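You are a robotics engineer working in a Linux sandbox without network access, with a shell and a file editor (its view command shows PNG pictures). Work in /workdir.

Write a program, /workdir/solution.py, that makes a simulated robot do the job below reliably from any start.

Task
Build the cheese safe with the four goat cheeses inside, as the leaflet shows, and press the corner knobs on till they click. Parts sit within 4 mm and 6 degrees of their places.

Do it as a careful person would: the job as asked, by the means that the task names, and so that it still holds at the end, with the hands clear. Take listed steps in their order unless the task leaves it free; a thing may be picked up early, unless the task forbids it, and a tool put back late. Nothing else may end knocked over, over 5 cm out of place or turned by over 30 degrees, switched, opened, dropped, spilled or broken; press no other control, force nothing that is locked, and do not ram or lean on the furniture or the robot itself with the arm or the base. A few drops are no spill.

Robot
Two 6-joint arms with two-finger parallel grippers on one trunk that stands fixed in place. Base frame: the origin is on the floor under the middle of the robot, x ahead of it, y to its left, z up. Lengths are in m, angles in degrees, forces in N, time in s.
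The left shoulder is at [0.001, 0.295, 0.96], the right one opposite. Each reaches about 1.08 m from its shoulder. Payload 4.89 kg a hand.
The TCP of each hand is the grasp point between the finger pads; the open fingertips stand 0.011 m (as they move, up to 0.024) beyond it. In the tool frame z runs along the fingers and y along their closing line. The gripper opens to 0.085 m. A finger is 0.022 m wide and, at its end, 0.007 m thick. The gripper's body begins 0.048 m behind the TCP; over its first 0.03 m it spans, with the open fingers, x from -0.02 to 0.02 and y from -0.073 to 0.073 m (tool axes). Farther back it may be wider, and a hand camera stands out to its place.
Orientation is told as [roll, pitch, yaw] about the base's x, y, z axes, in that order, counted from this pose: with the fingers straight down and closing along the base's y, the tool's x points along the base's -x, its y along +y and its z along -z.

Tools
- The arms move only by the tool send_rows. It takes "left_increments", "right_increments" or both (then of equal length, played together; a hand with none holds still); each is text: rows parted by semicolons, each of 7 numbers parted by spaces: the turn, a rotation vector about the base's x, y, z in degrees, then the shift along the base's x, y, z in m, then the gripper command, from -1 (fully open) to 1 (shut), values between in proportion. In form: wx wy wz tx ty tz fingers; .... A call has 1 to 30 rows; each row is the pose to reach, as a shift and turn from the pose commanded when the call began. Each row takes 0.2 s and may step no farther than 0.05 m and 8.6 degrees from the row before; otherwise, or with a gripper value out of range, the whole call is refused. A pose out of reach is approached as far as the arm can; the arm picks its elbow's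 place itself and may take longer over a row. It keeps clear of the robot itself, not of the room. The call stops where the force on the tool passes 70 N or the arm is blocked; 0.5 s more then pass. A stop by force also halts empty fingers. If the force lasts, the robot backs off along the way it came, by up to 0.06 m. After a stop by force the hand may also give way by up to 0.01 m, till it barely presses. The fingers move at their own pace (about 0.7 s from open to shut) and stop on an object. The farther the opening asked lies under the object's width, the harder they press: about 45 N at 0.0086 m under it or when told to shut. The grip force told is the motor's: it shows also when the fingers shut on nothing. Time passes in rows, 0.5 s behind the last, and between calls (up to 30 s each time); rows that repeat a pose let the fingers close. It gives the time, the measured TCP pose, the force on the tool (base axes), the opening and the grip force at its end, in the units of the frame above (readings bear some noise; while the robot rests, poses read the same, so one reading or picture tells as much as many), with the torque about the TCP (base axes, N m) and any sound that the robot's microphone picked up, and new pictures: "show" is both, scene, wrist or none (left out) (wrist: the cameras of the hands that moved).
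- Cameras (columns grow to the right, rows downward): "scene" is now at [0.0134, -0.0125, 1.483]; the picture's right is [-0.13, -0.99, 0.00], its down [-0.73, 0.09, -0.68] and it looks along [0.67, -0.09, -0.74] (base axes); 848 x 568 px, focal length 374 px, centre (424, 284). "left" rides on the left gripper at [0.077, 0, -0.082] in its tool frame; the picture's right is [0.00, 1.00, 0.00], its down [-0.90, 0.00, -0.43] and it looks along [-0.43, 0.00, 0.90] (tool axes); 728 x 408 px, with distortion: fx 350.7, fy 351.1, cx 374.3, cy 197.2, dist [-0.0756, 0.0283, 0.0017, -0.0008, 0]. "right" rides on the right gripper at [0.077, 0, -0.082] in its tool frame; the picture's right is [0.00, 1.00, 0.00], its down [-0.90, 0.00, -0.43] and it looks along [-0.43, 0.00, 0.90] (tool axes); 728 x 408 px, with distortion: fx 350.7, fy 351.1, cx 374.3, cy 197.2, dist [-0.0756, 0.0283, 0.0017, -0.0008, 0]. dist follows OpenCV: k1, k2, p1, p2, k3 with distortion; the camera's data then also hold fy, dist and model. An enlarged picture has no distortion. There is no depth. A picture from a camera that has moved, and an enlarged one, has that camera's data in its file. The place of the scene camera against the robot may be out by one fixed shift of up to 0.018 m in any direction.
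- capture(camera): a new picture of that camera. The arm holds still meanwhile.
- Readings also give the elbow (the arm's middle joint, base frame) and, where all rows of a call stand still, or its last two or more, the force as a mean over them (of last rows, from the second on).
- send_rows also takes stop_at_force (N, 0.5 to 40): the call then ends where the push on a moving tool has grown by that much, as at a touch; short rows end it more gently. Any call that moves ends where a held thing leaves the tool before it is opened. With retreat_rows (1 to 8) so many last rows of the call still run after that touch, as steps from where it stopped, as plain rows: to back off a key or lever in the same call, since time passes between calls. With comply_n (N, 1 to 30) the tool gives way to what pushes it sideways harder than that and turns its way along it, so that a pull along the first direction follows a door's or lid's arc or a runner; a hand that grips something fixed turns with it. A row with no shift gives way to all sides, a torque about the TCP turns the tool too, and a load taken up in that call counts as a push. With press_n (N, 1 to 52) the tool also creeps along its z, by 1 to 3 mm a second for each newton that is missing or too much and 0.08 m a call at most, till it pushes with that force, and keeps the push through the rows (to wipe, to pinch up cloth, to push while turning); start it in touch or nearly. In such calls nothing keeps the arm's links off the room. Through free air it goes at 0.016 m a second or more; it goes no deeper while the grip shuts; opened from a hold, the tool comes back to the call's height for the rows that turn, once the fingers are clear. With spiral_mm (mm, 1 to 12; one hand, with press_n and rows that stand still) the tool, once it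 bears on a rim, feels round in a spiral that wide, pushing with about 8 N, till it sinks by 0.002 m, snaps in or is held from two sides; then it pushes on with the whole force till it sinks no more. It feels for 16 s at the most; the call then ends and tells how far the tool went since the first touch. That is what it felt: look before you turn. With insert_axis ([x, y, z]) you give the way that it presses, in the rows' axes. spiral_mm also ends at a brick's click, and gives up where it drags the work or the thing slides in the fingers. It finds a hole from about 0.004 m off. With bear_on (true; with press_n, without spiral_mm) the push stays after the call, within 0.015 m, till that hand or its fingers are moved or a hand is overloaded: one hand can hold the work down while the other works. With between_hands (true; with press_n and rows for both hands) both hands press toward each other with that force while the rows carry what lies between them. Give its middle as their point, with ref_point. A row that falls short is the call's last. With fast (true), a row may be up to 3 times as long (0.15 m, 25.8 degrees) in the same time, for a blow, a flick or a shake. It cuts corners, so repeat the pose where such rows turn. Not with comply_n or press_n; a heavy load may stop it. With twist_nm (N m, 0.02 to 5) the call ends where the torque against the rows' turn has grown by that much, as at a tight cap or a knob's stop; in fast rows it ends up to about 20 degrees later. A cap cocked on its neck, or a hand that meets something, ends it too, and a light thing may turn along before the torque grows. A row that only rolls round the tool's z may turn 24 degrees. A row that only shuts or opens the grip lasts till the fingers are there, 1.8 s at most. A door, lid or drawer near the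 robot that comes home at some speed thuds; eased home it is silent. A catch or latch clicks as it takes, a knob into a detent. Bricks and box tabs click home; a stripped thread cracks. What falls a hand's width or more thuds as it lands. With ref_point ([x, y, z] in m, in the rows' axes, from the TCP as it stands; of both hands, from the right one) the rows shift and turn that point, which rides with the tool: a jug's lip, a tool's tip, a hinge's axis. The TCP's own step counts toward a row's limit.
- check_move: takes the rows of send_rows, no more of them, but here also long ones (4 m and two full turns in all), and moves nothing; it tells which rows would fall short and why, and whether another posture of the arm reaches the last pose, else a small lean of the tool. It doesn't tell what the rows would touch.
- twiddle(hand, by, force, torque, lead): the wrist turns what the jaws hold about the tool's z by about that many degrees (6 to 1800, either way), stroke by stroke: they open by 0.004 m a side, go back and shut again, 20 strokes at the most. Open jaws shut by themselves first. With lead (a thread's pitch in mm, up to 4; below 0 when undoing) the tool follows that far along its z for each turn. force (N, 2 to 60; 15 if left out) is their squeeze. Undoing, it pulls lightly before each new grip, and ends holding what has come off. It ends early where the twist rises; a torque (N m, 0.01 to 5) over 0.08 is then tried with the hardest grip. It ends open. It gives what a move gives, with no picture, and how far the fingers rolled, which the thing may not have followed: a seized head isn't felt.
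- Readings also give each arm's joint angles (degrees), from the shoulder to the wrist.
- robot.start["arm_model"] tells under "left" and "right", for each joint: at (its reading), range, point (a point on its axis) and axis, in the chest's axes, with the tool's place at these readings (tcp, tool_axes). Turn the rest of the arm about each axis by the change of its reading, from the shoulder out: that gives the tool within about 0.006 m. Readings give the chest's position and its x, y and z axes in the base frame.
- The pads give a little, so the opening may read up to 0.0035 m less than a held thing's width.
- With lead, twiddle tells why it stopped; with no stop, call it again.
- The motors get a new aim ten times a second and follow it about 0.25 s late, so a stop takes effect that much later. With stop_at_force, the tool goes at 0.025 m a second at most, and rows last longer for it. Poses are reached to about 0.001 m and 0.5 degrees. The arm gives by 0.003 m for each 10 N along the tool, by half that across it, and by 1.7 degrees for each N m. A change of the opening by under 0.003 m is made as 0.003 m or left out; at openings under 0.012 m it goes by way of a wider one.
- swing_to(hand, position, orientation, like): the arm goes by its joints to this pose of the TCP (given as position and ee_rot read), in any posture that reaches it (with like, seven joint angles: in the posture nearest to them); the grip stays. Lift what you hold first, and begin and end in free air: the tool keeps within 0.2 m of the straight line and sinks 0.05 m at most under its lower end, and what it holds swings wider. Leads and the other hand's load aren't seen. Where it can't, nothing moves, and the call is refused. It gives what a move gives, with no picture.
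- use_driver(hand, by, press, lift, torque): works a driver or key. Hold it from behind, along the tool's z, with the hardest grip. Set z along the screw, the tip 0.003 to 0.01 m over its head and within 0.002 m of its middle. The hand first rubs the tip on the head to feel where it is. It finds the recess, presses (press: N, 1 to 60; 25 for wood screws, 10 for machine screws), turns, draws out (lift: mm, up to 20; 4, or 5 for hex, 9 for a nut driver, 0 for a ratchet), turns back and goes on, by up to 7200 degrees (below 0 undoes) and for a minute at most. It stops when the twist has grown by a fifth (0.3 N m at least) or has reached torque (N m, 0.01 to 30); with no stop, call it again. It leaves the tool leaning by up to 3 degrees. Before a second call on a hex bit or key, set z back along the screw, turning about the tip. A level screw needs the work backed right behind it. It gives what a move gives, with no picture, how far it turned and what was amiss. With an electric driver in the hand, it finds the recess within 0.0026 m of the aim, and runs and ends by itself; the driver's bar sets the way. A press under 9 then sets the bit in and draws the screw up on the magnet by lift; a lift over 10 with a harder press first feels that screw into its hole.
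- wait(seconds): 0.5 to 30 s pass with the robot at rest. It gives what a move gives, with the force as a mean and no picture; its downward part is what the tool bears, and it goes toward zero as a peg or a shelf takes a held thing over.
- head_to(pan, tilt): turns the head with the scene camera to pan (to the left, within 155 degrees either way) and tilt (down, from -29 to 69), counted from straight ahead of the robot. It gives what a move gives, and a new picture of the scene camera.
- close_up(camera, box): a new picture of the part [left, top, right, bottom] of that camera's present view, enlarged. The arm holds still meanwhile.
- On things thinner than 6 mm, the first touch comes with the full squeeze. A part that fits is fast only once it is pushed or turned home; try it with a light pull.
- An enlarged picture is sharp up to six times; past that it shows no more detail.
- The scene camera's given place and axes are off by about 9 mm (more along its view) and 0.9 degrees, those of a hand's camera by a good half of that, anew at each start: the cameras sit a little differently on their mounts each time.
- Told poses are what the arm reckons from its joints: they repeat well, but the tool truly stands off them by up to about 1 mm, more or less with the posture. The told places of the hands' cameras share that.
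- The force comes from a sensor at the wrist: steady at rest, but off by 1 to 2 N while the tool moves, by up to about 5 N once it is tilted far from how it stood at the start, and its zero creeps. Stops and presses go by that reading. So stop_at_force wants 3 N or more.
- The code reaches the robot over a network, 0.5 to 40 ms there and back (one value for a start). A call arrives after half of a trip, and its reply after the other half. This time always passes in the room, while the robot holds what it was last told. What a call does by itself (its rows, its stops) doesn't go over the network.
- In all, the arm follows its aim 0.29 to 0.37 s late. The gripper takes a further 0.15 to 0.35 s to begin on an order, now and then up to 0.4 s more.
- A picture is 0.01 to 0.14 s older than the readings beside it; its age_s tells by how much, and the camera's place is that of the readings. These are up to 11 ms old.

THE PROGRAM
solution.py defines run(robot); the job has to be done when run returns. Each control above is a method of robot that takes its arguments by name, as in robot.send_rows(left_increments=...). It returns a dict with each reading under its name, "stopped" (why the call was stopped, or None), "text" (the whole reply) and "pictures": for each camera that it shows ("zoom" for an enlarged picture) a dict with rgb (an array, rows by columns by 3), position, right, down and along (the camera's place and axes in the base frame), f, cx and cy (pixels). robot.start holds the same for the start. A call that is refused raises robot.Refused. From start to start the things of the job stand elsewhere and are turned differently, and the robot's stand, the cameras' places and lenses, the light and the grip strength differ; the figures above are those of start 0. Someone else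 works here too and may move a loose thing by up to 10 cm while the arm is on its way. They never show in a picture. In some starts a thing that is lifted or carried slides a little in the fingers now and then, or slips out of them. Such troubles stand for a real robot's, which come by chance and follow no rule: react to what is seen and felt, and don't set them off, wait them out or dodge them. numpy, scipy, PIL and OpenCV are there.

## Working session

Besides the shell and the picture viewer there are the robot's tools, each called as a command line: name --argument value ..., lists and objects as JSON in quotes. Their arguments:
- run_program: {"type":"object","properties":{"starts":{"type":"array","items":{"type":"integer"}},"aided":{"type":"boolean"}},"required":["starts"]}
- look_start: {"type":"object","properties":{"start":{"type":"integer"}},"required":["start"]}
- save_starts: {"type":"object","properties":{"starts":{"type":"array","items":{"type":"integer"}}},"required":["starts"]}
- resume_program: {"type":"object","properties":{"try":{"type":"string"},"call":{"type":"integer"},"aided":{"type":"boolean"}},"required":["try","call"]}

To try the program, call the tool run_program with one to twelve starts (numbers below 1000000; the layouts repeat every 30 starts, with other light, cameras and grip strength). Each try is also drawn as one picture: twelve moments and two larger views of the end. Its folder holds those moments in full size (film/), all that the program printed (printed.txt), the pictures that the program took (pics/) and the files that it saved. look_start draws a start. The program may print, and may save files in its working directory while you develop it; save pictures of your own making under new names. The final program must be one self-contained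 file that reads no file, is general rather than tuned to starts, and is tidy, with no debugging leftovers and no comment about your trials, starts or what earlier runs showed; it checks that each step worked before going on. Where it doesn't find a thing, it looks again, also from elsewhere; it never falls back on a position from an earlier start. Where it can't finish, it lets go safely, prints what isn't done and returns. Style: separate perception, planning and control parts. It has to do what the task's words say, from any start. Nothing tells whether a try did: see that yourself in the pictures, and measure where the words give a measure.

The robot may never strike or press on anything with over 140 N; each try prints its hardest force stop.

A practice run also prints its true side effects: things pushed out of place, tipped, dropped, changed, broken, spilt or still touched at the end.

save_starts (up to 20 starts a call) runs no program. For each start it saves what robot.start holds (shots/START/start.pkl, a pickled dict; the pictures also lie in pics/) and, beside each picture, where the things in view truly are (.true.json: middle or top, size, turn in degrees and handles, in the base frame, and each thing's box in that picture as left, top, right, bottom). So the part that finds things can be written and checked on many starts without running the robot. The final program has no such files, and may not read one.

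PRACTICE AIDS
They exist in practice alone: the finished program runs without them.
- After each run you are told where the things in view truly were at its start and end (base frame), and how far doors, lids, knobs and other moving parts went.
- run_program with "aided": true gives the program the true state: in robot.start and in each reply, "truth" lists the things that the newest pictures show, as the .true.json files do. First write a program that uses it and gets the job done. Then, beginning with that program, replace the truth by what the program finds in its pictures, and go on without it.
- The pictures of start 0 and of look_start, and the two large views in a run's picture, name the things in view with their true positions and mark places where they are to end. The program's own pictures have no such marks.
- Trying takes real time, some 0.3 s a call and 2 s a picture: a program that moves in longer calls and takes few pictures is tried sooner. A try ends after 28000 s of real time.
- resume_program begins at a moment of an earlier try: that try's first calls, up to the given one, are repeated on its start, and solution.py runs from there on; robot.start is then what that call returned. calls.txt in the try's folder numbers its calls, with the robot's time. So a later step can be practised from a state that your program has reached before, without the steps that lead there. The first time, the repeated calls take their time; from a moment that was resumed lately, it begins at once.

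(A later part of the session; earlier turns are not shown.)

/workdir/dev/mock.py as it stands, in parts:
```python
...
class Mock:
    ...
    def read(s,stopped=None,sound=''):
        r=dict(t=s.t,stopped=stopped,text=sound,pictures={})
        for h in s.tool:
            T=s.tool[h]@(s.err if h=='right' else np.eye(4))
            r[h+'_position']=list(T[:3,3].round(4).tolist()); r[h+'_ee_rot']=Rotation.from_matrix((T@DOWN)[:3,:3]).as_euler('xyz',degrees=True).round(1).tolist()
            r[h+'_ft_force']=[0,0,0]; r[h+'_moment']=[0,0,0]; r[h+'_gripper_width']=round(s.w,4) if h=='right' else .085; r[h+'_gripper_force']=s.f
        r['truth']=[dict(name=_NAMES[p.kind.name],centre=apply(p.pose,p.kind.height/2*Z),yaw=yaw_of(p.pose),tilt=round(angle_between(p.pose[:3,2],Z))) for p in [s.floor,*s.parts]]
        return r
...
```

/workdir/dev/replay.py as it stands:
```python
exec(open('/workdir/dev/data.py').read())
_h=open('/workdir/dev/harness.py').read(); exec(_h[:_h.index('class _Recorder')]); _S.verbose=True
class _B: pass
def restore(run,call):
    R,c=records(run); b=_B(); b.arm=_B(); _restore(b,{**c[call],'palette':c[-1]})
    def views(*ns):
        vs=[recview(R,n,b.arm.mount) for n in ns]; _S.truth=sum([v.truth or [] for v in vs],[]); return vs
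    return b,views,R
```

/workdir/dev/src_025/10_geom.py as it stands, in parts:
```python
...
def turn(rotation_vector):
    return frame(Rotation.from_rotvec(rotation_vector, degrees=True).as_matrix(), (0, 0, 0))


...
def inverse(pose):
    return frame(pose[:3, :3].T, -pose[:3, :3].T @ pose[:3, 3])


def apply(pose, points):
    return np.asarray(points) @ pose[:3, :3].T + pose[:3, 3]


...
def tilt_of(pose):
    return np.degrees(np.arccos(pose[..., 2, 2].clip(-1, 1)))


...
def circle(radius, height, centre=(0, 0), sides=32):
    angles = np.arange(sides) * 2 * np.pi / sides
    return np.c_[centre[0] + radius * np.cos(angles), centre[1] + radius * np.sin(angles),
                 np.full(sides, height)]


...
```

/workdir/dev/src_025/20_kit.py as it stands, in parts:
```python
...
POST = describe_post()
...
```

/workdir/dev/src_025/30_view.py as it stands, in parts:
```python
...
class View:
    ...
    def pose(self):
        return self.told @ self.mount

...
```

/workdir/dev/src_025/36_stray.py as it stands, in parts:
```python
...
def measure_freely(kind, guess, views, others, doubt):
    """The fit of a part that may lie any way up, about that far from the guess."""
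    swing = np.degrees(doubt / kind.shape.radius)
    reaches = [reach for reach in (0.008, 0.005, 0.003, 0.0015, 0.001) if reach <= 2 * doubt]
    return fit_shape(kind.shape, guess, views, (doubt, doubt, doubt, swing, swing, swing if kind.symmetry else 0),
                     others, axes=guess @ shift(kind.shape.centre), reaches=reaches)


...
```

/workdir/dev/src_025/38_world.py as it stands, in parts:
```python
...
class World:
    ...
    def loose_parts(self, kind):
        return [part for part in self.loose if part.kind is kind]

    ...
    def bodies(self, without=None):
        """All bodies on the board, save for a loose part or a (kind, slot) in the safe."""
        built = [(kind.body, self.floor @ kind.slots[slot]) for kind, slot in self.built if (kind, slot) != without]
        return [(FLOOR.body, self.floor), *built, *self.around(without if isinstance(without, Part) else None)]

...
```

```bash
cd /workdir; cat src/40_plan.py
```

```text
# ======================================================================================
# Planning
# ======================================================================================

ROW_SHIFT, ROW_TURN = 0.045, 8.2
HOVER = 0.012


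def backed_off(tool, length):
    return tool @ shift(-length * Z)


def stand_off(kind):
    """How far behind its grasp the hand stops to look at a part."""
    return kind.height - kind.hold.height + kind.hold.depth + 0.035


def approach(kind, grip, slant):
    """The tool's poses on its way to a grip: where it looks at the part, comes round it, and closes on it."""
    entry = backed_off(grip, 0.016) @ slant
    return backed_off(entry, stand_off(kind) - 0.016), entry, grip @ slant


def lean_of(tool):
    return tilt_of(tool @ DOWN)


def entry_height(kind):
    """How far above its place a part is brought through the open air."""
    return HOVER + (PIN_TOP - FLOOR_TOP if kind in (PANEL, FRONT) else kind.travel)


def leaning(spin, lean):
    """The tool turned about the upright, with its fingers leaning away from the camera's side."""
    return turn(spin * Z) @ turn(-lean * Y) @ DOWN


@functools.lru_cache(maxsize=None)
def grips(kind):
    """The tool's poses in the part's frame, by spin and lean, and the leans."""
    hold = kind.hold
    leans = np.arange(hold.leans[0], hold.leans[1] + 1, 5)
    drops = hold.depth * np.cos(np.radians(leans)) + FINGER_HALF_WIDTH * np.abs(np.sin(np.radians(leans)))
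    heights = np.maximum(hold.height, hold.lowest + drops)
    return np.array([[backed_off(raised(leaning(spin, lean), height), fingertip(hold.width) - hold.depth)
                      for lean, height in zip(leans, heights)]
                     for spin in np.arange(0, 360, hold.step)]), leans


def blind_grips(kind):
    """For each grip, whether the part hides the safe: the roof does, unless the hand leans far or faces a corner."""
    spins = np.arange(0, 360, kind.hold.step)
    return np.outer(np.abs(spins % 90 - 45) > 15, grips(kind)[1] > -45) & (kind is ROOF)


@functools.lru_cache(maxsize=None)
def ball(radius):
    return Shape([turned_solid((0.45 * radius, -radius), (1.08 * radius, -0.4 * radius),
                               (1.08 * radius, 0.4 * radius), (0.45 * radius, radius), sides=8)])


class Kinematics:
    """The arm's joints for poses of the tool, in the posture that it starts in."""

    # The links from the hand to the shoulder: by how many balls each is taken, and their radius.
    LINKS = ((3, 0.05), (3, 0.05), (3, 0.05), (6, 0.055), (3, 0.08), (5, 0.1))
    RADII = np.repeat([radius for _, radius in LINKS], [count for count, _ in LINKS])

    def __init__(self, start, side):
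        model = start["arm_model"][side]
        points = np.array(model["point"]) + start["chest position"]
        sideways = np.array(model["axis"][1])
        tcp = np.array(model["tcp"]) + start["chest position"]
        forward = np.array(model["tool_axes"][2])
        self.shoulder = np.array([*points[0, :2], points[1, 2]])
        self.upper_offset, self.offset = (points[[1, 5]] - self.shoulder) @ sideways
        self.upper, self.lower = np.linalg.norm(np.cross(points[[3, 4]] - points[[1, 3]], sideways), axis=1)
        self.tool = (tcp - points[5]) @ forward
        self.wrist = np.linalg.norm(tcp - self.tool * forward - points[5])
        self.pitch_range = np.array(model["range"][4]) + (5, -5)
        self.roll_limit = model["range"][6][1] - 5

    def solve(self, tools):
        """For each pose: the reach to spare, the tool's spin with its turns counted, and points in the arm."""
        axes = tools[..., :3, :3]
        centre = tools[..., :3, 3] - self.tool * axes[..., 2]
        x, y, _ = np.moveaxis(centre - self.shoulder, -1, 0)
        heading = np.arctan2(y, x) - np.arcsin(np.clip(self.offset / np.hypot(x, y), -1, 1))
        sideways = np.stack([-np.sin(heading), np.cos(heading), 0 * heading], axis=-1)
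        ahead = unit(np.cross(axes[..., 2], sideways))
        bend = centre - self.wrist * ahead
        wrist = bend - self.offset * sideways
        reach, outward = np.linalg.norm(wrist - self.shoulder, axis=-1), unit(wrist - self.shoulder)
        along = np.minimum((self.upper ** 2 - self.lower ** 2 + reach ** 2) / (2 * reach), self.upper)[..., None]
        elbow = self.shoulder + along * outward + np.sqrt(self.upper ** 2 - along ** 2) * np.cross(outward, sideways)
        forearm = wrist - elbow
        pitch = 90 + np.degrees(np.arctan2(dot(ahead, np.cross(forearm, sideways)), dot(ahead, forearm)))
        roll = np.degrees(np.arctan2(dot(axes[..., 1], ahead), -dot(axes[..., 0], ahead)))
        inward = np.sign(self.offset) * dot(axes[..., 2], sideways)
        free = ((self.pitch_range[0] < pitch) & (pitch < self.pitch_range[1]) & (np.abs(roll) < self.roll_limit)
                & (-0.78 < inward) & (inward < 0.92))
        from_trunk = np.min([reach - 0.25, np.hypot(x, y) - 0.22, np.hypot(bend[..., 0], bend[..., 1]) - 0.18], axis=0)
        spare = np.minimum(self.upper + self.lower - reach, from_trunk)
        joints = [centre + 0.07 * axes[..., 2], centre, bend, wrist, elbow,
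                  *(point + self.upper_offset * sideways for point in (elbow, self.shoulder))]
        links = [a + (b - a) * step / count
                 for a, b, (count, _) in zip(joints, joints[1:], self.LINKS) for step in range(count)]
        return np.where(free, spare, -1), np.degrees(heading) - roll, np.stack(links, axis=-2)

    def bodies(self, tool, opening):
        """The hand and the arm, for the other arm to keep clear of."""
        links = zip(self.solve(tool)[2][1:], self.RADII[1:])
        return [(hand(opening), tool), *((ball(radius), shift(link)) for link, radius in links)]

    def coordinates(self, tool):
        """Position, lean (a level rotation vector) and spin; straight lines in these suit the wrist."""
        upward = -tool[:3, 2]
        lean = unit(np.cross(Z, upward)) * angle_between(Z, upward)
        spin = yaw_of(turn(-lean) @ tool @ DOWN)
        spin += 360 * np.round((self.solve(tool)[1] - spin) / 360)
        return np.array([*tool[:3, 3], *lean[:2], spin])

    @staticmethod
    def poses(coordinates):
        poses = np.tile(np.eye(4), (len(coordinates), 1, 1))
        poses[:, :3, :3] = (Rotation.from_rotvec(coordinates[:, 3:] * (1, 1, 0), degrees=True)
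                            * Rotation.from_rotvec(coordinates[:, 3:] * Z, degrees=True)).as_matrix()
        poses[:, :3, 3] = coordinates[:, :3]
        return poses @ DOWN


class Obstacles:
    """Bodies to keep clear of, with their faces in the base frame."""

    def __init__(self, bodies):
        self.solids = []
        for shape, pose in bodies:
            for solid in shape.solids:
                normals = solid.planes[:, :3] @ pose[:3, :3].T
                corners = apply(pose, solid.corners)
                self.solids.append((normals, solid.planes[:, 3] - normals @ pose[:3, 3],
                                    corners.min(axis=0), corners.max(axis=0)))

    def gaps(self, points, far):
        """How far each point is from the nearest body, up to far."""
        flat = points.reshape(-1, 3)
        gaps = np.full(len(flat), far)
        columns = flat.T.copy()
        for normals, offsets, low, high in self.solids:
            near = np.flatnonzero(columns[2] < high[2] + far)
            for axis in (0, 1):
                values = columns[axis, near]
                near = near[(values > low[axis] - far) & (values < high[axis] + far)]
            gaps[near] = np.minimum(gaps[near], (flat[near] @ normals.T + offsets).max(axis=1))
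        return gaps.reshape(points.shape[:-1])


@dataclass
class Job:
    """One part to be put into one slot or, where it has none, to be set upright."""

    part: Part
    grip: np.ndarray  # the tool in the part's frame
    slot: int = None
    seat: np.ndarray = field(default_factory=lambda: np.eye(4))  # how the part is to end, in the floor's frame
    slant: np.ndarray = field(default_factory=lambda: np.eye(4))  # how the tool is off the grip until it closes
    shown: list = field(default_factory=list)  # the poses in which the other hand has held the part out

    @property
    def kind(self):
        return self.part.kind

    @property
    def opening(self):
        return self.kind.catch.opening if self.slot is None else self.kind.hold.opening

    def approach(self):
        return approach(self.kind, self.part.pose @ self.grip, self.slant)

    def skin(self):
        """Points on the shut hand and the part in it, in the tool's frame."""
        return np.vstack([hand(self.kind.hold.width).skin, apply(inverse(self.grip), self.kind.body.skin)])

    def hover(self, floor):
        """The tool's pose from which the camera sees both the part and its place."""
        above = raised(floor @ self.seat @ self.grip, entry_height(self.kind))
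        return shift(-self.kind.aside * unit(above[:3, 0] * (X + Y))) @ above


@dataclass
class Route:
    line: np.ndarray  # its corners, in the coordinates of Kinematics
    rows: list        # the tool's poses
    cost: float


class Planner:
    """Chooses grasps, viewpoints and routes that the arm reaches without touching anything."""

    SPARE_REACH = 0.006
    IMPOSSIBLE = 1e4

    def __init__(self, kinematics, world):
        self.kinematics = kinematics
        self.world = world
        self.misses = []  # the tool's poses in which the fingers failed to take a part

    def obstacles(self, held=None, extra=()):
        """What stands in the way of the empty hand, or of the hand with that part."""
        world = self.world
        others = [(stand.kind.stand, stand.pose) for stand in world.stands] if held else world.helper
        return Obstacles([world.ground, world.leaflet, *world.bodies(held), *others, *extra])

    def lift(self, part, pose):
        """How far the part has to be raised from a pose to get clear of all around it."""
        rises = np.arange(0, 0.2, 0.002)
        points = apply(pose, part.kind.body.skin) + (rises[:, None, None] - 0.004) * Z
        return rises[np.argmax(self.obstacles(part).gaps(points, 0.01).min(axis=1) > 0.0075)]

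    def lowest(self, job, tool):
        """The pose straight below this one down to which the arm stays clear, whatever the fingers may meet."""
        tools = np.array([raised(tool, -drop) for drop in np.arange(0, 0.5, 0.005)])
        return tools[np.argmin(self.clearance(tools, -0.1 * Z[None], self.obstacles(job.part)) > 0.01)]

    def clearance(self, tools, skin, obstacles, far=0.025, least_spare=SPARE_REACH):
        """The least gap of the skin (points in the tool's frame) and the arm; -1 where out of reach."""
        spare, _, links = self.kinematics.solve(tools)
        reached = spare > least_spare
        radii = self.kinematics.RADII
        gaps = np.full(spare.shape, -1.0)
        gaps[reached] = np.minimum(obstacles.gaps(apply_each(tools[reached], skin), far).min(axis=-1),
                                   (obstacles.gaps(links[reached], far + radii.max()) - radii).min(axis=-1))
        return gaps

    def strain(self, stages, most_lean=65):
        """How bad it is for the arm to reach each tool's pose, in all of its stages."""
        spare = np.min([self.kinematics.solve(stage)[0] for stage in stages], axis=0)
        possible = (spare > self.SPARE_REACH) & (lean_of(stages[0]) < most_lean)
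        return np.where(possible, 1500 * np.maximum(0.03 - spare, 0), self.IMPOSSIBLE)

    def distrust(self, tools):
        """How much each pose is like one in which a grasp has failed."""
        return sum(150 * (np.abs((tools - miss)[..., :3, :] * (1, 1, 1, 30)).max(axis=(-2, -1)) < 0.3)
                   for miss in self.misses)

    def add_crowding(self, costs, tools, skin, obstacles, wanted, least=0.002):
        """Raises the costs of those poses that leave less room than is wanted."""
        possible = costs < self.IMPOSSIBLE
        gaps = self.clearance(tools[possible], skin, obstacles, wanted)
        costs[possible] += np.where(gaps >= least, 2000 * (wanted - gaps), self.IMPOSSIBLE)

    def grip_costs(self, kind, pose, rise, obstacles):
        """How bad each grip is for a part that stands at the pose and is lifted or lowered by rise."""
        tools = pose @ grips(kind)[0]
        stages = [tools, *(backed_off(tools, length) for length in (0.008, 0.025, stand_off(kind))),
                  raised(tools, rise)]
        costs = self.strain(stages) + self.distrust(tools) + 60 * blind_grips(kind)
        for stage, wanted in zip(stages, (0.002, 0.008, 0.008, 0.016)):
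            self.add_crowding(costs, stage, hand(kind.hold.opening).skin, obstacles, wanted)
        return costs, self.kinematics.solve(tools)[1]

    def jobs(self, parts, here):
        """Ways to put one of these parts, all of one kind, into a free slot, the best first.

        Parts are shared out so that the last slot can still be filled when the others are.
        """
        world, kind = self.world, parts[0].kind
        (tools, leans), slots = grips(kind), world.free_slots(kind)
        picks = [self.grip_costs(kind, part.pose, self.lift(part, part.pose), self.obstacles()) for part in parts]
        filled = self.obstacles(parts[0], [(kind.body, world.floor @ kind.slots[slot]) for slot in slots])
        places = [self.grip_costs(kind, world.floor @ kind.slots[slot], entry_height(kind), filled) for slot in slots]
        turns = np.arange(0, 360, kind.symmetry or kind.hold.step)
        spin_now = self.kinematics.solve(here)[1]
        totals = np.empty((len(parts), len(slots), len(turns), *tools.shape[:2]))
        for i, j, k in np.ndindex(totals.shape[:3]):
            pick_cost, pick_spin = picks[i]
            place_cost, place_spin = (np.roll(values, -round(turns[k] / kind.hold.step), axis=0)
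                                      for values in places[j])
            totals[i, j, k] = (pick_cost + place_cost + np.abs(leans) + 0.3 * np.abs(place_spin - pick_spin)
                               + 0.05 * np.abs(pick_spin - spin_now))
        shared = np.full(totals.shape[:2], 500.0)
        shared[linear_sum_assignment(np.minimum(totals.min(axis=(2, 3, 4)), self.IMPOSSIBLE))] = 0
        shared += 600 * np.array([[distance(part.pose, world.floor)] for part in parts])
        totals += shared[:, :, None, None, None]
        offered = set()
        for flat in np.argsort(totals, axis=None)[:np.sum(totals < self.IMPOSSIBLE)]:
            i, j, k, spin, lean = np.unravel_index(flat, totals.shape)
            manner = i, spin * kind.hold.step // 60
            if manner not in offered:
                offered.add(manner)
                note("job", kind.name, slots[j], turns[k], spin * kind.hold.step, leans[lean], totals.flat[flat])
                yield totals.flat[flat], Job(parts[i], tools[spin, lean], slots[j],
                                             kind.slots[slots[j]] @ turn(turns[k] * Z))

    def choose(self, parts, here):
        """The best job for one of these parts, counting the way to its slot, or None."""
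        options = []
        for count, (cost, job) in enumerate(self.jobs(parts, here) if parts else ()):
            if count >= 20 or len(options) >= 3 or any(total < cost + 60 for total, _ in options):
                break
            lifted = raised(job.part.pose @ job.grip, self.lift(job.part, job.part.pose))
            route = self.carry_route(job, lifted, job.hover(self.world.floor))
            if route:
                options.append((cost + 2 * route.cost, job))
                note("option", route.cost, len(route.rows))
        return min(options, key=lambda option: option[0])[1] if options else None

    def carry_route(self, job, start, goal, extra=()):
        return self.route(start, goal, job.skin(), self.obstacles(job.part, extra), job)

    def knob_press(self, slot):
        """The pose in which the shut fingers stand on the knob in this slot, or None."""
        seat = self.world.floor @ KNOB.slots[slot]
        tools = seat @ grips(KNOB)[0]
        tools[..., :3, 3] = apply(seat, KNOB.height * Z) - fingertip(0.0) * tools[..., :3, 2]
        costs = self.strain([tools, raised(tools, 2 * HOVER)]) + lean_of(tools)
        return tools[np.unravel_index(costs.argmin(), costs.shape)] if costs.min() < self.IMPOSSIBLE else None

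    def viewpoint(self, target, heading, lean, obstacles, height):
        """A pose over the target with the camera on it, at about that heading, lean and height; or None."""
        swings, tilts, heights = np.array(list(itertools.product(
            np.arange(-180, 180, 15), np.arange(-20, 41, 10), height - np.array((0, 0.03, 0.06))))).T
        tools = np.array([leaning(heading + swing, tilt) for swing, tilt in zip(swings, tilts)])
        cameras, sights = tools[:, :3, :3] @ CAMERA_PLACE, tools[:, :3, :3] @ turn(-17 * Y)[:3, 2]
        tools[:, :3, 3] = target - cameras + sights * ((heights + cameras[:, 2]) / sights[:, 2])[:, None]
        gaps = self.clearance(tools, hand(FULL_OPENING).skin, obstacles)
        usable = (gaps > 0.02) & (self.kinematics.solve(tools)[0] > 0.015)
        costs = 0.3 * np.abs(swings) + np.abs(tilts - lean) - 300 * heights + self.IMPOSSIBLE * ~usable
        return tools[np.argmin(costs)] if usable.any() else None

    @staticmethod
    def detours(start, goal, count):
        """Lines of six corners from start to goal: straight, over the top, and round about."""
        upward, way = np.eye(6)[2], goal - start
        lines = [[start] * 3 + [goal] * 3]
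        for top in max(start[2], goal[2]) + np.arange(0, 0.25, 0.02):
            above = start + (top - start[2]) * upward, goal + (top - goal[2]) * upward
            for share in (0, 0.2, 0.4, 0.6):
                climb = above[0] + share * (above[1] - above[0])
                lines.append([start, climb + (start[2] - top) * upward, climb, above[1], goal, goal])
        generator = np.random.default_rng(0)
        rises = generator.uniform(0, 0.16, (count, 2, 1)) * generator.integers(0, 2, (count, 2, 1))
        vias = start + np.sort(generator.uniform(-0.3, 1.3, (count, 2))).clip(0, 1)[..., None] * way
        vias[..., :2] += generator.normal(0, 0.05, (count, 1, 2)) + generator.normal(0, 0.025, (count, 2, 2))
        vias[..., 2] += 0.18 * generator.uniform(0, 1, (count, 1)) ** 2
        vias[::2, 0, 2] = start[2] + rises[::2, 0, 0]
        ends = np.array([start, goal]) + rises * upward
        return np.array(lines + [[start, first, *via, last, goal] for (first, last), via in zip(ends, vias)])

    def efforts(self, lines, job):
        """The rows that each line takes. They count more where a job's part is high up, or near the table's edge."""
        legs = np.diff(lines, axis=1)
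        rows = np.ceil(np.maximum(np.linalg.norm(legs[..., :3], axis=2) / ROW_SHIFT,
                                  np.linalg.norm(legs[..., 3:], axis=2) / ROW_TURN) - 0.01)
        rows += 0.7 * (rows > 0)
        if job:
            board, poses = self.world.board, self.kinematics.poses(lines.reshape(-1, 6)) @ inverse(job.grip)
            _, across, height = apply(inverse(board.pose), poses[:, :3, 3]).reshape(len(lines), -1, 3).T
            nearness = 1 - (across - board.ys[0]) / (0.1 + 0.4 * job.kind.height)
            risks = (15 * height + (5 + 100 * job.kind.height) * nearness.clip(0)).T
            rows *= 1 + (risks[:, 1:] + risks[:, :-1]) / 2
        return rows.sum(axis=1)

    def route(self, start, goal, skin, obstacles, job=None):
        """A quick way from start to goal with room to spare, or None."""
        kinematics = self.kinematics
        ends = kinematics.coordinates(start), kinematics.coordinates(goal)
        least_spare = min(self.SPARE_REACH, *(kinematics.solve(tool)[0] - 0.001 for tool in (start, goal)))
        end_gaps = self.clearance(np.array([start, goal]), skin, obstacles, least_spare=least_spare)

        def room(samples):
            gaps = self.clearance(kinematics.poses(samples), skin, obstacles, least_spare=least_spare)
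            unavoidable = np.minimum(*(gap + 0.25 * np.linalg.norm(samples[:, :3] - end[:3], axis=1)
                                       for gap, end in zip(end_gaps, ends)))
            return np.min(gaps[gaps < unavoidable - 0.001], initial=0.025)

        def improved(best, lines):
            for effort, line in sorted(zip(self.efforts(lines, job), lines), key=lambda pair: pair[0]):
                if best and effort > best.cost:
                    break
                rows = to_rows(line)
                steps = np.arange(0.25, len(rows) - 0.99, 0.25)
                samples = np.column_stack([np.interp(steps, np.arange(len(rows)), column) for column in rows.T])
                for stride in (7, 1):
                    least = room(samples[stride // 2::stride])
                    cost = effort + 1000 * (0.025 - least)
                    if least < 0.005 or best and cost > best.cost:
                        break
                else:
                    best = Route(line, list(kinematics.poses(rows[1:])), cost)
            return best

        best = improved(None, self.detours(*ends, 200)) or improved(None, self.detours(*ends, 1000))
        generator = np.random.default_rng(0)
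        for _ in range(6 if best and job else 0):
            best = improved(best, variations(best.line, generator))
        return best


def variations(line, generator, count=40):
    """Lines like this one, with some of the inner corners moved a little or toward a neighbour."""
    lines = np.tile(line, (count, 1, 1))
    lines[:, 1:-1, :3] += generator.normal(0, 0.015, (count, 4, 3)) * generator.integers(0, 2, (count, 4, 1))
    for other in lines:
        corner = generator.integers(1, 5)
        other[corner] += min(generator.uniform(0, 2), 1) * (other[corner + generator.choice((-1, 1))] - other[corner])
    return lines


def to_rows(line):
    """Cuts a line of corners into rows; the arm waits a row at each sharp corner so as not to cut it."""
    rows, previous = [line[0]], np.zeros(3)
    for start, end in zip(line, line[1:]):
        step = end - start
        size = max(np.linalg.norm(step[:3]) / ROW_SHIFT, np.linalg.norm(step[3:]) / ROW_TURN)
        if size < 0.01:
            continue
        if previous.any() and angle_between(previous, step[:3]) > 35:
            rows.append(start)
        rows += list(np.linspace(start, end, int(np.ceil(size)) + 1)[1:])
        previous = step[:3]
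    return np.array(rows + [line[-1]] * (len(rows) == 1))
```

```bash
cd /workdir; export OMP_NUM_THREADS=1 OPENBLAS_NUM_THREADS=1; grep -n "capture" runs/025_start394/log.txt | awk '{print $2}' | tr '\n' ' '; cat > /tmp/t394.py <<'E'
exec(open('/workdir/dev/replay.py').read())
b,views,R=restore('025_start394',94)
w=b.world
p=w.loose_parts(POST)[0]
print(apply(inverse(w.board.pose),p.pose[:3,3]))
for n in (62,65,68,70,73,76,78,82,85,87,91,94,96,98,100):
    try: v=views(n)
    except Exception as e: continue
    best=max((measure_freely(POST,p.pose@turn(a),v,w.bodies(p),0.003) for a in [0*X,*(2*c for c in circle(1,0,sides=8))]),key=lambda f:f.quality)
    top=apply(inverse(w.board.pose)@best.pose,0.136*Z)
    print(n,round(best.quality,2),round(best.length),round(tilt_of(best.pose),1),top.round(4))
E
python /tmp/t394.py
```

```text
#2 #4 #6 #8 #10 #12 #14 #16 #18 #22 #25 #27 #32 #35 #37 #42 #45 #47 #52 #55 #57 #62 #64 #67 #69 #73 #76 #78 #82 #85 #87 #91 #94 #96 #98 #100 #102 #104 #106 #108 #113 #116 #118 #120 #122 #126 #129 #131 #135 #138 #140 #144 #146 #149 #151 #155 #158 #160 #164 #168 #170 #174 #177 #179 #183 #186 #188 #192 #195 #197 #201 #204 #206 [ 0.1452 -0.0348  0.0006]
62 1.0 57 0.6 [ 0.1462 -0.0366  0.1368]
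73 0.84 672 1.9 [ 0.1446 -0.0387  0.136 ]
76 0.86 618 1.8 [ 0.144  -0.039   0.1349]
78 0.83 279 1.8 [ 0.1441 -0.0399  0.1366]
82 0.0 0 0.0 [ 0.1452 -0.0348  0.1366]
85 0.0 0 0.0 [ 0.1452 -0.0348  0.1366]
87 0.84 810 2.2 [ 0.144  -0.0394  0.1363]
91 0.75 279 2.0 [ 0.1422 -0.0373  0.137 ]
94 0.87 471 1.6 [ 0.1453 -0.0387  0.1367]
96 0.89 813 2.0 [ 0.1442 -0.0395  0.1363]
98 0.96 486 1.6 [ 0.1437 -0.0376  0.1342]
100 0.93 309 1.1 [ 0.145  -0.0377  0.1349]
```

```bash
cd /workdir; export OMP_NUM_THREADS=1 OPENBLAS_NUM_THREADS=1; sed -i 's/for n in (.*):/for n in (4,6,8,10,12,14,16,18,22,25,27,32,35,37,42,45,47,52,55,57,62,64,67,69,73):/' /tmp/t394.py; python /tmp/t394.py; sed -n 186,223p runs/025_start394/log.txt | cut -c1-200
```

```text
[ 0.1452 -0.0348  0.0006]
4 0.92 390 0.1 [ 0.1458 -0.0345  0.1367]
6 0.94 48 0.2 [ 0.1454 -0.0347  0.1366]
8 0.89 477 0.3 [ 0.1451 -0.0349  0.137 ]
10 0.95 321 0.4 [ 0.1451 -0.0342  0.1355]
12 0.0 0 0.0 [ 0.1452 -0.0348  0.1366]
14 0.0 0 0.0 [ 0.1452 -0.0348  0.1366]
16 1.0 30 0.3 [ 0.1452 -0.0348  0.1365]
18 0.0 0 0.0 [ 0.1452 -0.0348  0.1366]
22 0.82 339 1.6 [ 0.1487 -0.0334  0.1361]
25 0.87 327 2.1 [ 0.1419 -0.0344  0.1358]
27 0.74 513 0.4 [ 0.1449 -0.0344  0.1363]
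32 0.0 0 0.0 [ 0.1452 -0.0348  0.1366]
35 0.0 0 0.0 [ 0.1452 -0.0348  0.1366]
37 0.91 168 1.7 [ 0.1424 -0.0378  0.1367]
42 0.9 642 2.0 [ 0.1459 -0.038   0.1345]
45 0.98 750 1.6 [ 0.1463 -0.0377  0.1356]
47 0.5 30 2.5 [ 0.1484 -0.0314  0.1372]
52 0.84 537 2.3 [ 0.142  -0.0394  0.1379]
55 0.86 738 2.2 [ 0.1461 -0.0394  0.1345]
57 0.0 0 0.0 [ 0.1452 -0.0348  0.1366]
62 1.0 57 0.6 [ 0.1462 -0.0366  0.1368]
64 1.0 69 0.8 [ 0.1464 -0.0371  0.1368]
67 0.0 0 0.0 [ 0.1452 -0.0348  0.1366]
69 0.82 441 1.7 [ 0.1451 -0.0386  0.1348]
73 0.84 672 1.9 [ 0.1446 -0.0387  0.136 ]
   #61 131.2 send_rows n16  [0.7772, -0.2836, 0.8238] [0.0, -30.0, 15.1] F [-0.8, 1.1, -0.5] M [-0.14, -0.11, -0.06] w 0.0491 8.7  
   #62 capture
 held cheese q 0.85/306 vs grip (-0.6 -0.7 0.4 mm; -2.3 1.3 -0.0) 
 safe q 0.78/1683  part vs seat (-0.4 -2.2 12.0 mm; -2.1 1.4 0.1)
   #63 133.2 send_rows n4  [0.7777, -0.2826, 0.8236] [0.0, -32.2, 15.1] F [-0.3, 1.7, -0.9] M [-0.2, -0.06, -0.1] w 0.0491 8.8  
   #64 capture
 held cheese q 0.90/303 vs grip (-0.1 0.1 0.2 mm; 0.3 -0.1 -0.0) 
 safe q 0.77/1492  part vs seat (-0.4 -0.1 12.2 mm; 0.1 0.1 0.1)
   #65 134.9 send_rows n2 {'stop_at_force': 3} [0.779, -0.2828, 0.8107] [0.0, -32.2, 15.1] F [-0.2, 1.9, -1.4] M [-0.2, -0.08, -0.11] w 0.0491 9.1 stopped in row 2 (right hand): the force on the tool 
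  gap cheese (0, 0) -0.0007
   #66 136.8 send_rows n4  [0.7511, -0.2899, 0.8561] [0.0, -32.3, 14.6] F [0.2, 1.2, -1.0] M [-0.12, -0.05, -0.07] w 0.0624 0.0  
   #67 capture
 placed cheese 0 q 1.00/210 (-0.3 -0.5 -0.3 mm; -0.1 -0.0 -0.0) 
 placed cheese 1 q 0.95/129 (0.3 -0.2 -0.6 mm; -0.0 0.0 -0.0) 
 placed cheese 2 q 1.00/81 (0.0 -0.8 -0.6 mm; -0.0 0.0 0.0) 
 placed cheese 3 q 0.92/114 (0.1 -0.2 -0.6 mm; -0.0 0.0 0.0) 
== call 67 t 137 cpu 42 built 5
  job post 1 0 0 10 127.3598
  option 50.4126 16
  job post 1 0 90 10 132.1637
  option 45.0847 13
  job post 1 0 270 -10 134.0955
  option 45.0847 13
  job post 0 0 0 10 134.6495
   #68 142.1 send_rows n11  [0.9393, -0.3773, 0.9581] [0.0, -10.3, 45.5] F [0.5, 0.4, -0.7] M [-0.03, 0.06, -0.01] w 0.0365 0.0  
   #69 capture
  facings post [125, 90, 41, 74] False
 loose post q 0.88/378 (0.0 0.1 -0.1 mm; 0.0 0.0 -0.1) 
   #70 146.2 send_rows n3 {'stop_at_force': 4} [0.9496, -0.3667, 0.8755] [0.0, -10.3, 45.5] F [0.1, 0.7, 0.2] M [-0.1, 0.01, -0.01] w 0.0365 0.1  
   #71 147.6 send_rows n1  [0.9496, -0.3667, 0.8756] [0.0, -10.3, 45.5] F [0.4, 0.8, 0.0] M [-0.07, 0.05, 0.0] w 0.02 36.6  
   #72 152.4 send_rows n19  [0.8319, -0.3878, 0.9177] [0.1, -10.3, 134.8] F [0.1, -0.6, -0.4] M [0.1, 0.01, -0.02] w 0.02 36.7  
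   #73 capture
 held post q 0.81/597 vs grip (0.2 -0.1 0.5 mm; -0.3 -0.1 -0.0) 
 safe q 0.79/934  part vs seat (0.4 -0.0 32.1 mm; -0.3 -0.0 -0.2)
   #74 155.6 send_rows n2 {'stop_at_force': 8} [0.8321, -0.3883, 0.8865] [0.0, -10.2, 135.2] F [0.2, -0.4, 0.4] M [0.05, -0.01, -0.01] w 0.02 36.6 stopped in row 2 (right hand): the force on the tool 
  gap post (0, 0) 0.0009
   #75 157.6 send_rows n5  [0.8432, -0.399, 0.9677] [0.0, -10.2, 135.2] F [0.2, -0.4, -0.2] M [0.06, 0.03, -0.03] w 0.0359 0.0  
   #76 capture
```

```bash
cd /workdir; sed -n 76,150p runs/025_start394/log.txt | cut -c1-230; sed -n 58,76p runs/025_start394/log.txt | cut -c1-100
```

```text
   knob [-0.1951 -0.1081  0.0004] -0.0 
== call 16 t 19 cpu 15 built 0
  job rack 0 0 45 0 190.8615
  option 18.6339 8
  job rack 0 0 60 0 191.5677
   #17 34.1 send_rows n6  [0.692, 0.0056, 0.8695] [-0.1, 0.0, 0.2] F [0.3, 0.0, -0.4] M [0.01, 0.03, 0.01] w 0.0405 0.1  
   #18 capture
  facings rack [1737, -1747] False
 loose rack q 0.92/4672 (0.5 0.7 0.3 mm; 0.0 0.0 0.1) 
   #19 37.0 send_rows n3 {'stop_at_force': 4} [0.6932, 0.0052, 0.8159] [-0.1, -0.2, 0.2] F [0.5, -0.1, -0.4] M [0.02, 0.07, 0.02] w 0.0405 0.0  
   #20 38.4 send_rows n1  [0.6932, 0.0052, 0.8159] [0.0, -0.2, 0.2] F [0.1, 0.1, -0.3] M [0.02, 0.03, 0.01] w 0.0159 36.9  
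   #21 42.0 send_rows n12  [0.8307, -0.2818, 0.8586] [-0.1, -0.2, 0.2] F [0.3, 0.2, -1.1] M [-0.03, 0.05, 0.01] w 0.0159 37.2  
   #22 capture
 held rack q 0.90/4957 vs grip (-0.0 -0.2 0.4 mm; 0.0 0.0 -0.2) 
 safe q 0.99/1037  part vs seat (0.3 -1.0 12.3 mm; 0.0 -0.0 -0.0)
   #23 43.7 send_rows n2 {'stop_at_force': 4} [0.8313, -0.2806, 0.8457] [-0.1, -0.2, 0.2] F [-0.3, 0.4, 1.0] M [-0.03, 0.08, -0.02] w 0.0159 36.6 stopped in row 2 (right hand): the force on the tool changed by as much as was asked
  gap rack (0, 0) -0.0006
   #24 45.5 send_rows n4  [0.831, -0.2805, 0.8997] [-0.1, -0.3, 0.2] F [0.0, -0.1, 0.0] M [0.02, 0.01, -0.01] w 0.0408 0.0  
   #25 capture
 placed rack 0 q 0.89/4687 (-0.3 0.3 -0.5 mm; 0.1 -0.0 -0.0) 
== call 25 t 46 cpu 16 built 1
  job cheese 3 15 105 0 128.3747
  option 69.3465 12
  job cheese 3 0 120 5 129.747
  option 71.9114 12
  job cheese 3 0 315 -15 139.3001
  option 79.9009 13
  job cheese 3 285 45 5 148.024
   #26 54.4 send_rows n12  [0.8616, -0.4622, 0.8208] [0.6, 0.0, 59.9] F [-0.1, 0.4, 0.3] M [-0.05, -0.02, 0.01] w 0.0629 0.1  
   #27 capture
  facings cheese [128] False
 loose cheese q 0.94/324 (-0.4 1.1 0.2 mm; 0.0 0.0 -0.0) 
   #28 57.2 send_rows n3 {'stop_at_force': 4} [0.8625, -0.4609, 0.7674] [-0.2, 0.3, 59.9] F [0.3, -0.3, 0.0] M [0.04, 0.03, 0.01] w 0.0629 0.0  
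   #29 58.4 send_rows n1  [0.8625, -0.4609, 0.7675] [-0.3, 0.2, 59.9] F [0.4, 0.2, -0.2] M [-0.01, 0.06, 0.01] w 0.0491 9.2  
   #30 59.8 send_rows n1  [0.8625, -0.4609, 0.7675] [-0.3, 0.2, 59.9] F [0.7, -0.3, -0.5] M [0.02, 0.08, 0.02] w 0.0491 8.0  
   #31 65.5 send_rows n16  [0.8304, -0.2351, 0.8209] [0.4, -0.1, 75.0] F [0.3, 0.4, -0.4] M [-0.05, 0.04, 0.01] w 0.0491 7.4  
   #32 capture
 held cheese q 0.92/264 vs grip (-0.1 -0.2 -0.1 mm; 0.0 0.0 -0.0) 
 safe q 0.97/1065  part vs seat (-0.1 -0.8 11.9 mm; 0.3 0.5 -0.0)
   #33 67.2 send_rows n2 {'stop_at_force': 3} [0.8314, -0.2341, 0.8078] [0.0, 0.3, 75.0] F [0.3, 0.1, -0.6] M [0.02, 0.04, 0.01] w 0.0491 7.5 stopped in row 2 (right hand): the force on the tool changed by as much as was asked; th
  gap cheese (0, 0) -0.0012
   #34 68.8 send_rows n4  [0.8312, -0.2342, 0.8611] [0.0, 0.3, 75.0] F [-0.2, -0.5, -0.8] M [0.08, -0.04, 0.0] w 0.0629 0.1  
   #35 capture
 placed cheese 3 q 0.95/288 (0.2 0.6 -0.3 mm; 0.0 0.0 0.0) 
== call 35 t 69 cpu 24 built 2
  job cheese 1 0 135 0 159.3188
  option 74.9664 13
  job cheese 1 15 105 0 168.1468
  option 53.5658 7
  job cheese 1 345 345 -5 178.8647
  option 84.3682 13
  job cheese 1 45 255 0 187.6468
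   #36 76.9 send_rows n15  [0.9191, -0.5187, 0.8207] [0.4, -0.1, 60.3] F [0.4, 0.0, -0.5] M [0.01, 0.05, 0.0] w 0.0629 0.0  
   #37 capture
  facings cheese [122] False
 loose cheese q 0.93/324 (-0.6 0.8 0.1 mm; 0.0 0.0 -0.0) 
   #38 79.7 send_rows n3 {'stop_at_force': 4} [0.9191, -0.518, 0.7672] [-0.1, -0.2, 59.8] F [0.5, 0.0, -0.5] M [-0.01, 0.06, 0.02] w 0.0629 0.1  
   #39 80.9 send_rows n1  [0.9191, -0.518, 0.7674] [-0.1, -0.2, 59.8] F [0.5, -0.1, -0.7] M [0.02, 0.08, 0.02] w 0.0491 13.6  
   #40 82.4 send_rows n1  [0.9191, -0.518, 0.7674] [-0.2, -0.2, 59.8] F [0.3, -0.3, -0.8] M [0.03, 0.04, 0.02] w 0.0491 7.3  
   #41 86.1 send_rows n11  [0.8303, -0.3276, 0.8205] [0.1, -0.2, 75.2] F [-0.1, -0.3, -1.0] M [0.05, -0.01, 0.01] w 0.0491 7.7  
   #42 capture
 held cheese q 0.90/339 vs grip (-0.1 -0.1 0.1 mm; 0.1 0.0 -0.0) 
 safe q 0.96/1626  part vs seat (-0.8 -0.4 11.6 mm; 0.3 0.1 0.1)
   #43 87.8 send_rows n2 {'stop_at_force': 3} [0.8314, -0.3275, 0.8077] [0.1, 0.3, 75.1] F [-0.1, -0.6, -0.9] M [0.07, -0.02, 0.01] w 0.0491 7.3 stopped in row 2 (right hand): the force on the tool changed by as much as was asked;
  gap cheese (0, 0) -0.0012
   #44 89.7 send_rows n4  [0.8314, -0.3276, 0.8609] [0.0, 0.3, 75.1] F [0.0, 0.1, -1.0] M [0.0, 0.0, 0.01] w 0.0624 0.0  
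   #45 capture
 placed cheese 1 q 0.94/327 (0.2 0.1 -0.0 mm; 0.0 -0.0 0.0) 
 placed cheese 3 q 0.95/186 (0.2 0.3 -0.4 mm; -0.0 -0.0 -0.0) 
== call 45 t 90 cpu 29 built 3
  job cheese 2 0 45 10 218.8438
  option 86.29 14
  job cheese 2 0 60 10 221.3166
  option 75.7654 12
  job cheese 2 15 195 -10 226.4539
found {'rack': 1, 'chees': 4, 'post': 4, 'gauze': 3, 'front': 1, 'roof': 1, 'knob': 4}
   roof [ 0.3404  0.0501 -0.    ] -0.0 
   rack [-0.3002  0.105  -0.0005] -0.1 
   cheese [ 0.3908 -0.1052  0.    ] -0.0 
   cheese [ 0.2304 -0.1052 -0.0001] -0.0 
   cheese [ 0.3106 -0.1051  0.    ] -0.0 
   cheese [ 0.1502 -0.1054  0.0001] -0.0 
   front panel [-0.2501 -0.0619  0.0004] 90.0 
   gauze panel [-0.4183 -0.0618  0.0002] 89.9 
   gauze panel [-0.3622 -0.062   0.0003] 89.9 
   gauze panel [-0.3061 -0.0621  0.0004] 90.1 
   post [ 0.1452 -0.0348  0.0006] -0.2 
   post [0.2003 0.0257 0.0003] -0.1 
   post [0.1451 0.0254 0.0006] 0.6 
   post [ 0.2002 -0.0346  0.0006] -0.4 
   knob [-0.1402 -0.1081  0.0003] -0.0 
   knob [-0.1401 -0.048   0.0003] -0.0 
   knob [-0.1952 -0.048   0.0002] -0.0 
   knob [-0.1951 -0.1081  0.0004] -0.0 
```

```bash
cd /workdir; cat dev/data.py; sed -n 1,200p dev/harness.py | grep -n "class _Recorder" -A70 | head -120; cat src/50_arm.py
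```

```text
exec(open('/workdir/dev/lib.py').read())
def wview(p,M=np.eye(4)):
    p=loadpic(p)
    T=p['tool'] if 'tool' in p else frame(Rotation.from_euler('xyz',p['rot'],degrees=True).as_matrix(),p['tcp'])@DOWN
    v=View(p,M,[(fingers(round(p.get('width',0.085),3)),T)]); v.tool=T; v.truth=p.get('truth'); return v
def floor_of(tr): return tpose([t for t in tr if 'floor' in t['name']][0])
def load006(s):
    vs=[wview(f'/workdir/runs/006_start{s}/{n}.pkl') for n in('s0','s1','s2')]
    F=floor_of(sum([v.truth for v in vs],[]))
    def posed(v): return F@shift(v[:3])@turn(v[3:6])
    def mounted(v): return shift(v[6:9])@turn(v[9:])
    def sample(v,r):
        for w in vs: w.mount=mounted(v)
        return [EdgeSamples(w,FLOOR.shape,posed(v),(),r) for w in vs]
    v,q,l=adjust(sample,lambda v,g:g.predicted(posed(v),g.view.told@mounted(v)),(.0007,.0007,.0005,.2,.2,.3,.006,.006,.006,.7,.7,.7),(0.02,0.012,0.005,0.002,0.001))
    for w in vs: w.mount=mounted(v)
    near={n:wview(f'/workdir/runs/006_start{s}/{n}.pkl',mounted(v)) for n in('post','pan','knob','rack','ch1','ch2','ch3','ch4')}
    return levelled(posed(v)),vs,near
def load008(s):
    R,c=records(f'008_start{s}'); st=c[12]
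    return st['floor'],[recview(R,n,st['mount']) for n in(4,6,8,10,12)],R,c
SURVEYS=[os.path.basename(p) for p in sorted(glob.glob('/workdir/runs/0*_start*')) if os.path.basename(p)[:3] in('008','010','011') or os.path.basename(p) in('009_start304','009_start306')]
def survey_views(run):
    """Raw wrist views of a recorded survey (mount = identity), the true floor, and the records."""
    R,c=records(run); n=5 if run[:3] in('008','009') else 9
    idx=[i for i,e in enumerate(R) if e[0]=='capture' and e[1]['camera']=='right'][:n]
    tr=sum([R[i][2].get('truth') or [] for i in idx],[])
    return [recview(R,i) for i in idx],floor_of(tr),R
def true_mount(vs,F):
    def posed(v): return F@shift(v[:3])@turn(v[3:6])
    def mounted(v): return shift(v[6:9])@turn(v[9:])
    def sample(v,r):
        for w in vs: w.mount=mounted(v)
        return [EdgeSamples(w,FLOOR.shape,posed(v),(),r) for w in vs]
    v,q,l=adjust(sample,lambda v,g:g.predicted(posed(v),g.view.told@mounted(v)),(.0007,.0007,.00001,.2,.2,.4,.006,.006,.006,.7,.7,.7),(0.02,0.012,0.005,0.002,0.001))
    for w in vs: w.mount=mounted(v)
    return mounted(v),posed(v),q
def aligned(run):
    F,M=pickle.load(open('/workdir/dev/aligned.pkl','rb'))[run]; vs=survey_views(run)[0]
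    for v,m in zip(vs,M): v.mount=m
    return vs,F
70:class _Recorder:
71-    def __init__(s,robot):
72-        s._r=robot; s.start=robot.start; s.Refused=robot.Refused; s._save('start',{},robot.start)
73-    def _save(s,name,kw,r):
74-        if r.get('truth'): _S.truth=r['truth']
75-        _S.t=r.get('t',_S.t)
76-        if _S.rec:
77-            q=dict(r); q['pictures']={c:{**p,'rgb':cv2.imencode('.png',np.ascontiguousarray(p['rgb']),[cv2.IMWRITE_PNG_COMPRESSION,1])[1]} for c,p in (r.get('pictures') or {}).items()}
78-            _pk.dump((name,kw,q),_S.rec); _S.rec.flush()
79-        if 'right_position' in r and name!='start':
80-            ex=[l for l in r['text'].split('\n') if not l.startswith(('left_','right_','chest','head','t:','right joints','left joints','stopped'))]
81-            h='left' if 'left_increments' in kw else 'right'; rows=kw.get(h+'_increments','').split(';')
82-            _log('   #%d %.1f %s %s%d'%(_S.n,r['t'],name,'L' if h=='left' else 'n',len(rows)),{k:v for k,v in kw.items() if 'incr' not in k} or '',r[h+'_position'],r[h+'_ee_rot'],'F',r[h+'_ft_force'],'M',r[h+'_moment'],'w',r[h+'_gripper_width'],r[h+'_gripper_force'],(r['stopped'] or '')[:90],ex or '')
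83-        elif name!='start': _log('   #%d %s'%(_S.n,name))
84-    def __getattr__(s,name):
85-        def call(**kw):
86-            _S.n+=1
87-            r=getattr(s._r,name)(**kw); s._save(name,kw,r); return r
88-        return call
89-_run=run
90-def run(robot):
91-    _S.log=open('log.txt','w'); _S.rec=open('rec.pkl','wb')
92-    if _RESUME:
93-        state=_pk.loads(_zl.decompress(_b64.b64decode(_RESUME)))
94-        def survey(b):
95-            _restore(b,state)
96-            if 'palette' in state: _pk.dump(('palette',-1,state['palette']),_S.rec)
97-        Builder.survey=survey
98-    try: _run(_Recorder(robot))
99-    except Exception: _log(_tb.format_exc(),show=True)
100-    except BaseException as e: _log('practice stop',type(e).__name__,show=True)
101-    _log('end: calls',_S.n,'t',_S.t,'cpu %.0f'%_time.process_time(),show=True)


# ======================================================================================
# Control
# ======================================================================================

class Mishap(Exception):
    """A step went wrong; the text says how."""


def steps(start, goal, length=0.049):
    """The poses of a straight move, no farther apart than a row may be."""
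    rotation, vector = difference(start, goal)
    count = int(np.ceil(max(np.linalg.norm(vector) / length, np.linalg.norm(rotation) / 8.5, 0.5)))
    return [displaced(start, rotation * share, vector * share) for share in np.arange(1, count + 1) / count]


def nearest_on(line, pose):
    """The pose on a line of poses that is nearest to this one."""
    options = []
    for start, end in zip(line, line[1:]):
        rotation, vector = difference(start, end)
        share = np.clip((pose - start)[:3, 3] @ vector / max(vector @ vector, 1e-12), 0, 1)
        options.append(displaced(start, share * rotation, share * vector))
    return min(options, key=lambda option: distance(option, pose))


class Arm:
    """One arm with its gripper and its camera."""

    CALL_ROWS = 30

    def __init__(self, robot, side):
        self.robot = robot
        self.side = side
        self.readings = robot.start
        self.aim = self.pose  # the commanded pose, which rows count from
        self.opening = FULL_OPENING
        self.mount = np.eye(4)
        self.strength = 45.0  # the full grip's force
        self.sounds = collections.Counter()

    def reading(self, name):
        return self.readings[f"{self.side}_{name}"]

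    @property
    def pose(self):
        rotation = Rotation.from_euler("xyz", self.reading("ee_rot"), degrees=True)
        return frame(rotation.as_matrix(), self.reading("position")) @ DOWN

    @property
    def width(self):
        return self.reading("gripper_width")

    def holds(self, job, force=1.0):
        """Whether the fingers press on the job's part; they may lie askew on one that has fallen."""
        slack = 0.008 if job.slot is None else 0.003
        return -0.003 < self.width - job.kind.hold.width < slack and self.reading("gripper_force") > force

    def play(self, *poses, **options):
        """Moves through the poses, and tells whether that went without a stop."""
        rows = [row for a, b in zip([self.aim, *poses], poses) for row in steps(a, b)]
        fingers_command = 1 - 2 * self.opening / FULL_OPENING
        start = self.aim
        for first in range(0, len(rows), self.CALL_ROWS):
            batch = rows[first:first + self.CALL_ROWS]
            text = ";".join(" ".join(f"{value:.5f}" for value in np.r_[(*difference(start, row), fingers_command)])
                            for row in batch)
            self.readings = self.robot.send_rows(**{f"{self.side}_increments": text}, **options)
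            for heard in re.findall(r"heard:(.*)", self.readings["text"]):
                self.sounds.update(re.findall(r"\w+", heard.replace("click", "snap")))
            if self.readings["stopped"]:
                self._reckon_aim(nearest_on([start, *batch], self.pose))
                return False
            start = batch[-1]
        self._reckon_aim(start)
        return True

    def _reckon_aim(self, expected):
        """The joints stick a little, so small misses are taken over only in part."""
        rotation, vector = difference(expected, self.pose)
        share = 0.25 if np.linalg.norm(vector) < 0.003 and np.linalg.norm(rotation) < 1.5 else 1
        self.aim = displaced(expected, share * rotation, share * vector)

    def move(self, *poses):
        """Moves through the poses, in what should be free air."""
        for way in (poses, poses[-1:]):
            if not self.play(*way):
                raise Mishap(f"the arm was {self.readings['stopped']}")
            if distance(self.pose, poses[-1]) < 0.003:
                return
        raise Mishap("the arm fell short of its aim")

    def push_down(self, goal, force):
        """Goes over the goal and down to it and beyond, until something bears that force."""
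        self.play(at_height(goal, self.aim), raised(goal, -0.005 - 0.0008 * force), stop_at_force=force)
        return self.pose[2, 3] - goal[2, 3]

    def set_opening(self, opening):
        self.opening = opening
        self.play(self.aim)

    def open_and_leave(self, opening, goal):
        self.opening = opening
        self.move(self.aim, *steps(self.aim, goal, 0.025))

    def grip(self, job):
        """Closes the fingers on a part, gently if it is soft, and tells whether they hold it."""
        hold = job.kind.hold
        if hold.squeeze is None:
            self.set_opening(0.0)
            self.strength = max(self.reading("gripper_force"), 15.0)
        else:
            self.set_opening(hold.width - max(0.0022, 0.0006 + 0.0095 * hold.squeeze / self.strength))
            for _ in range(4):
                before = self.width
                if self.play(self.aim) and abs(self.width - before) < 0.0005:
                    break
        return self.holds(job, force=2.5)

    def look(self):
        picture = self.robot.capture(camera=self.side)["pictures"][self.side]
        return View({**picture, "position": apply(self.pose, CAMERA_PLACE)}, self.mount,
                    [(fingers(round(self.width, 3)), self.pose)])
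```

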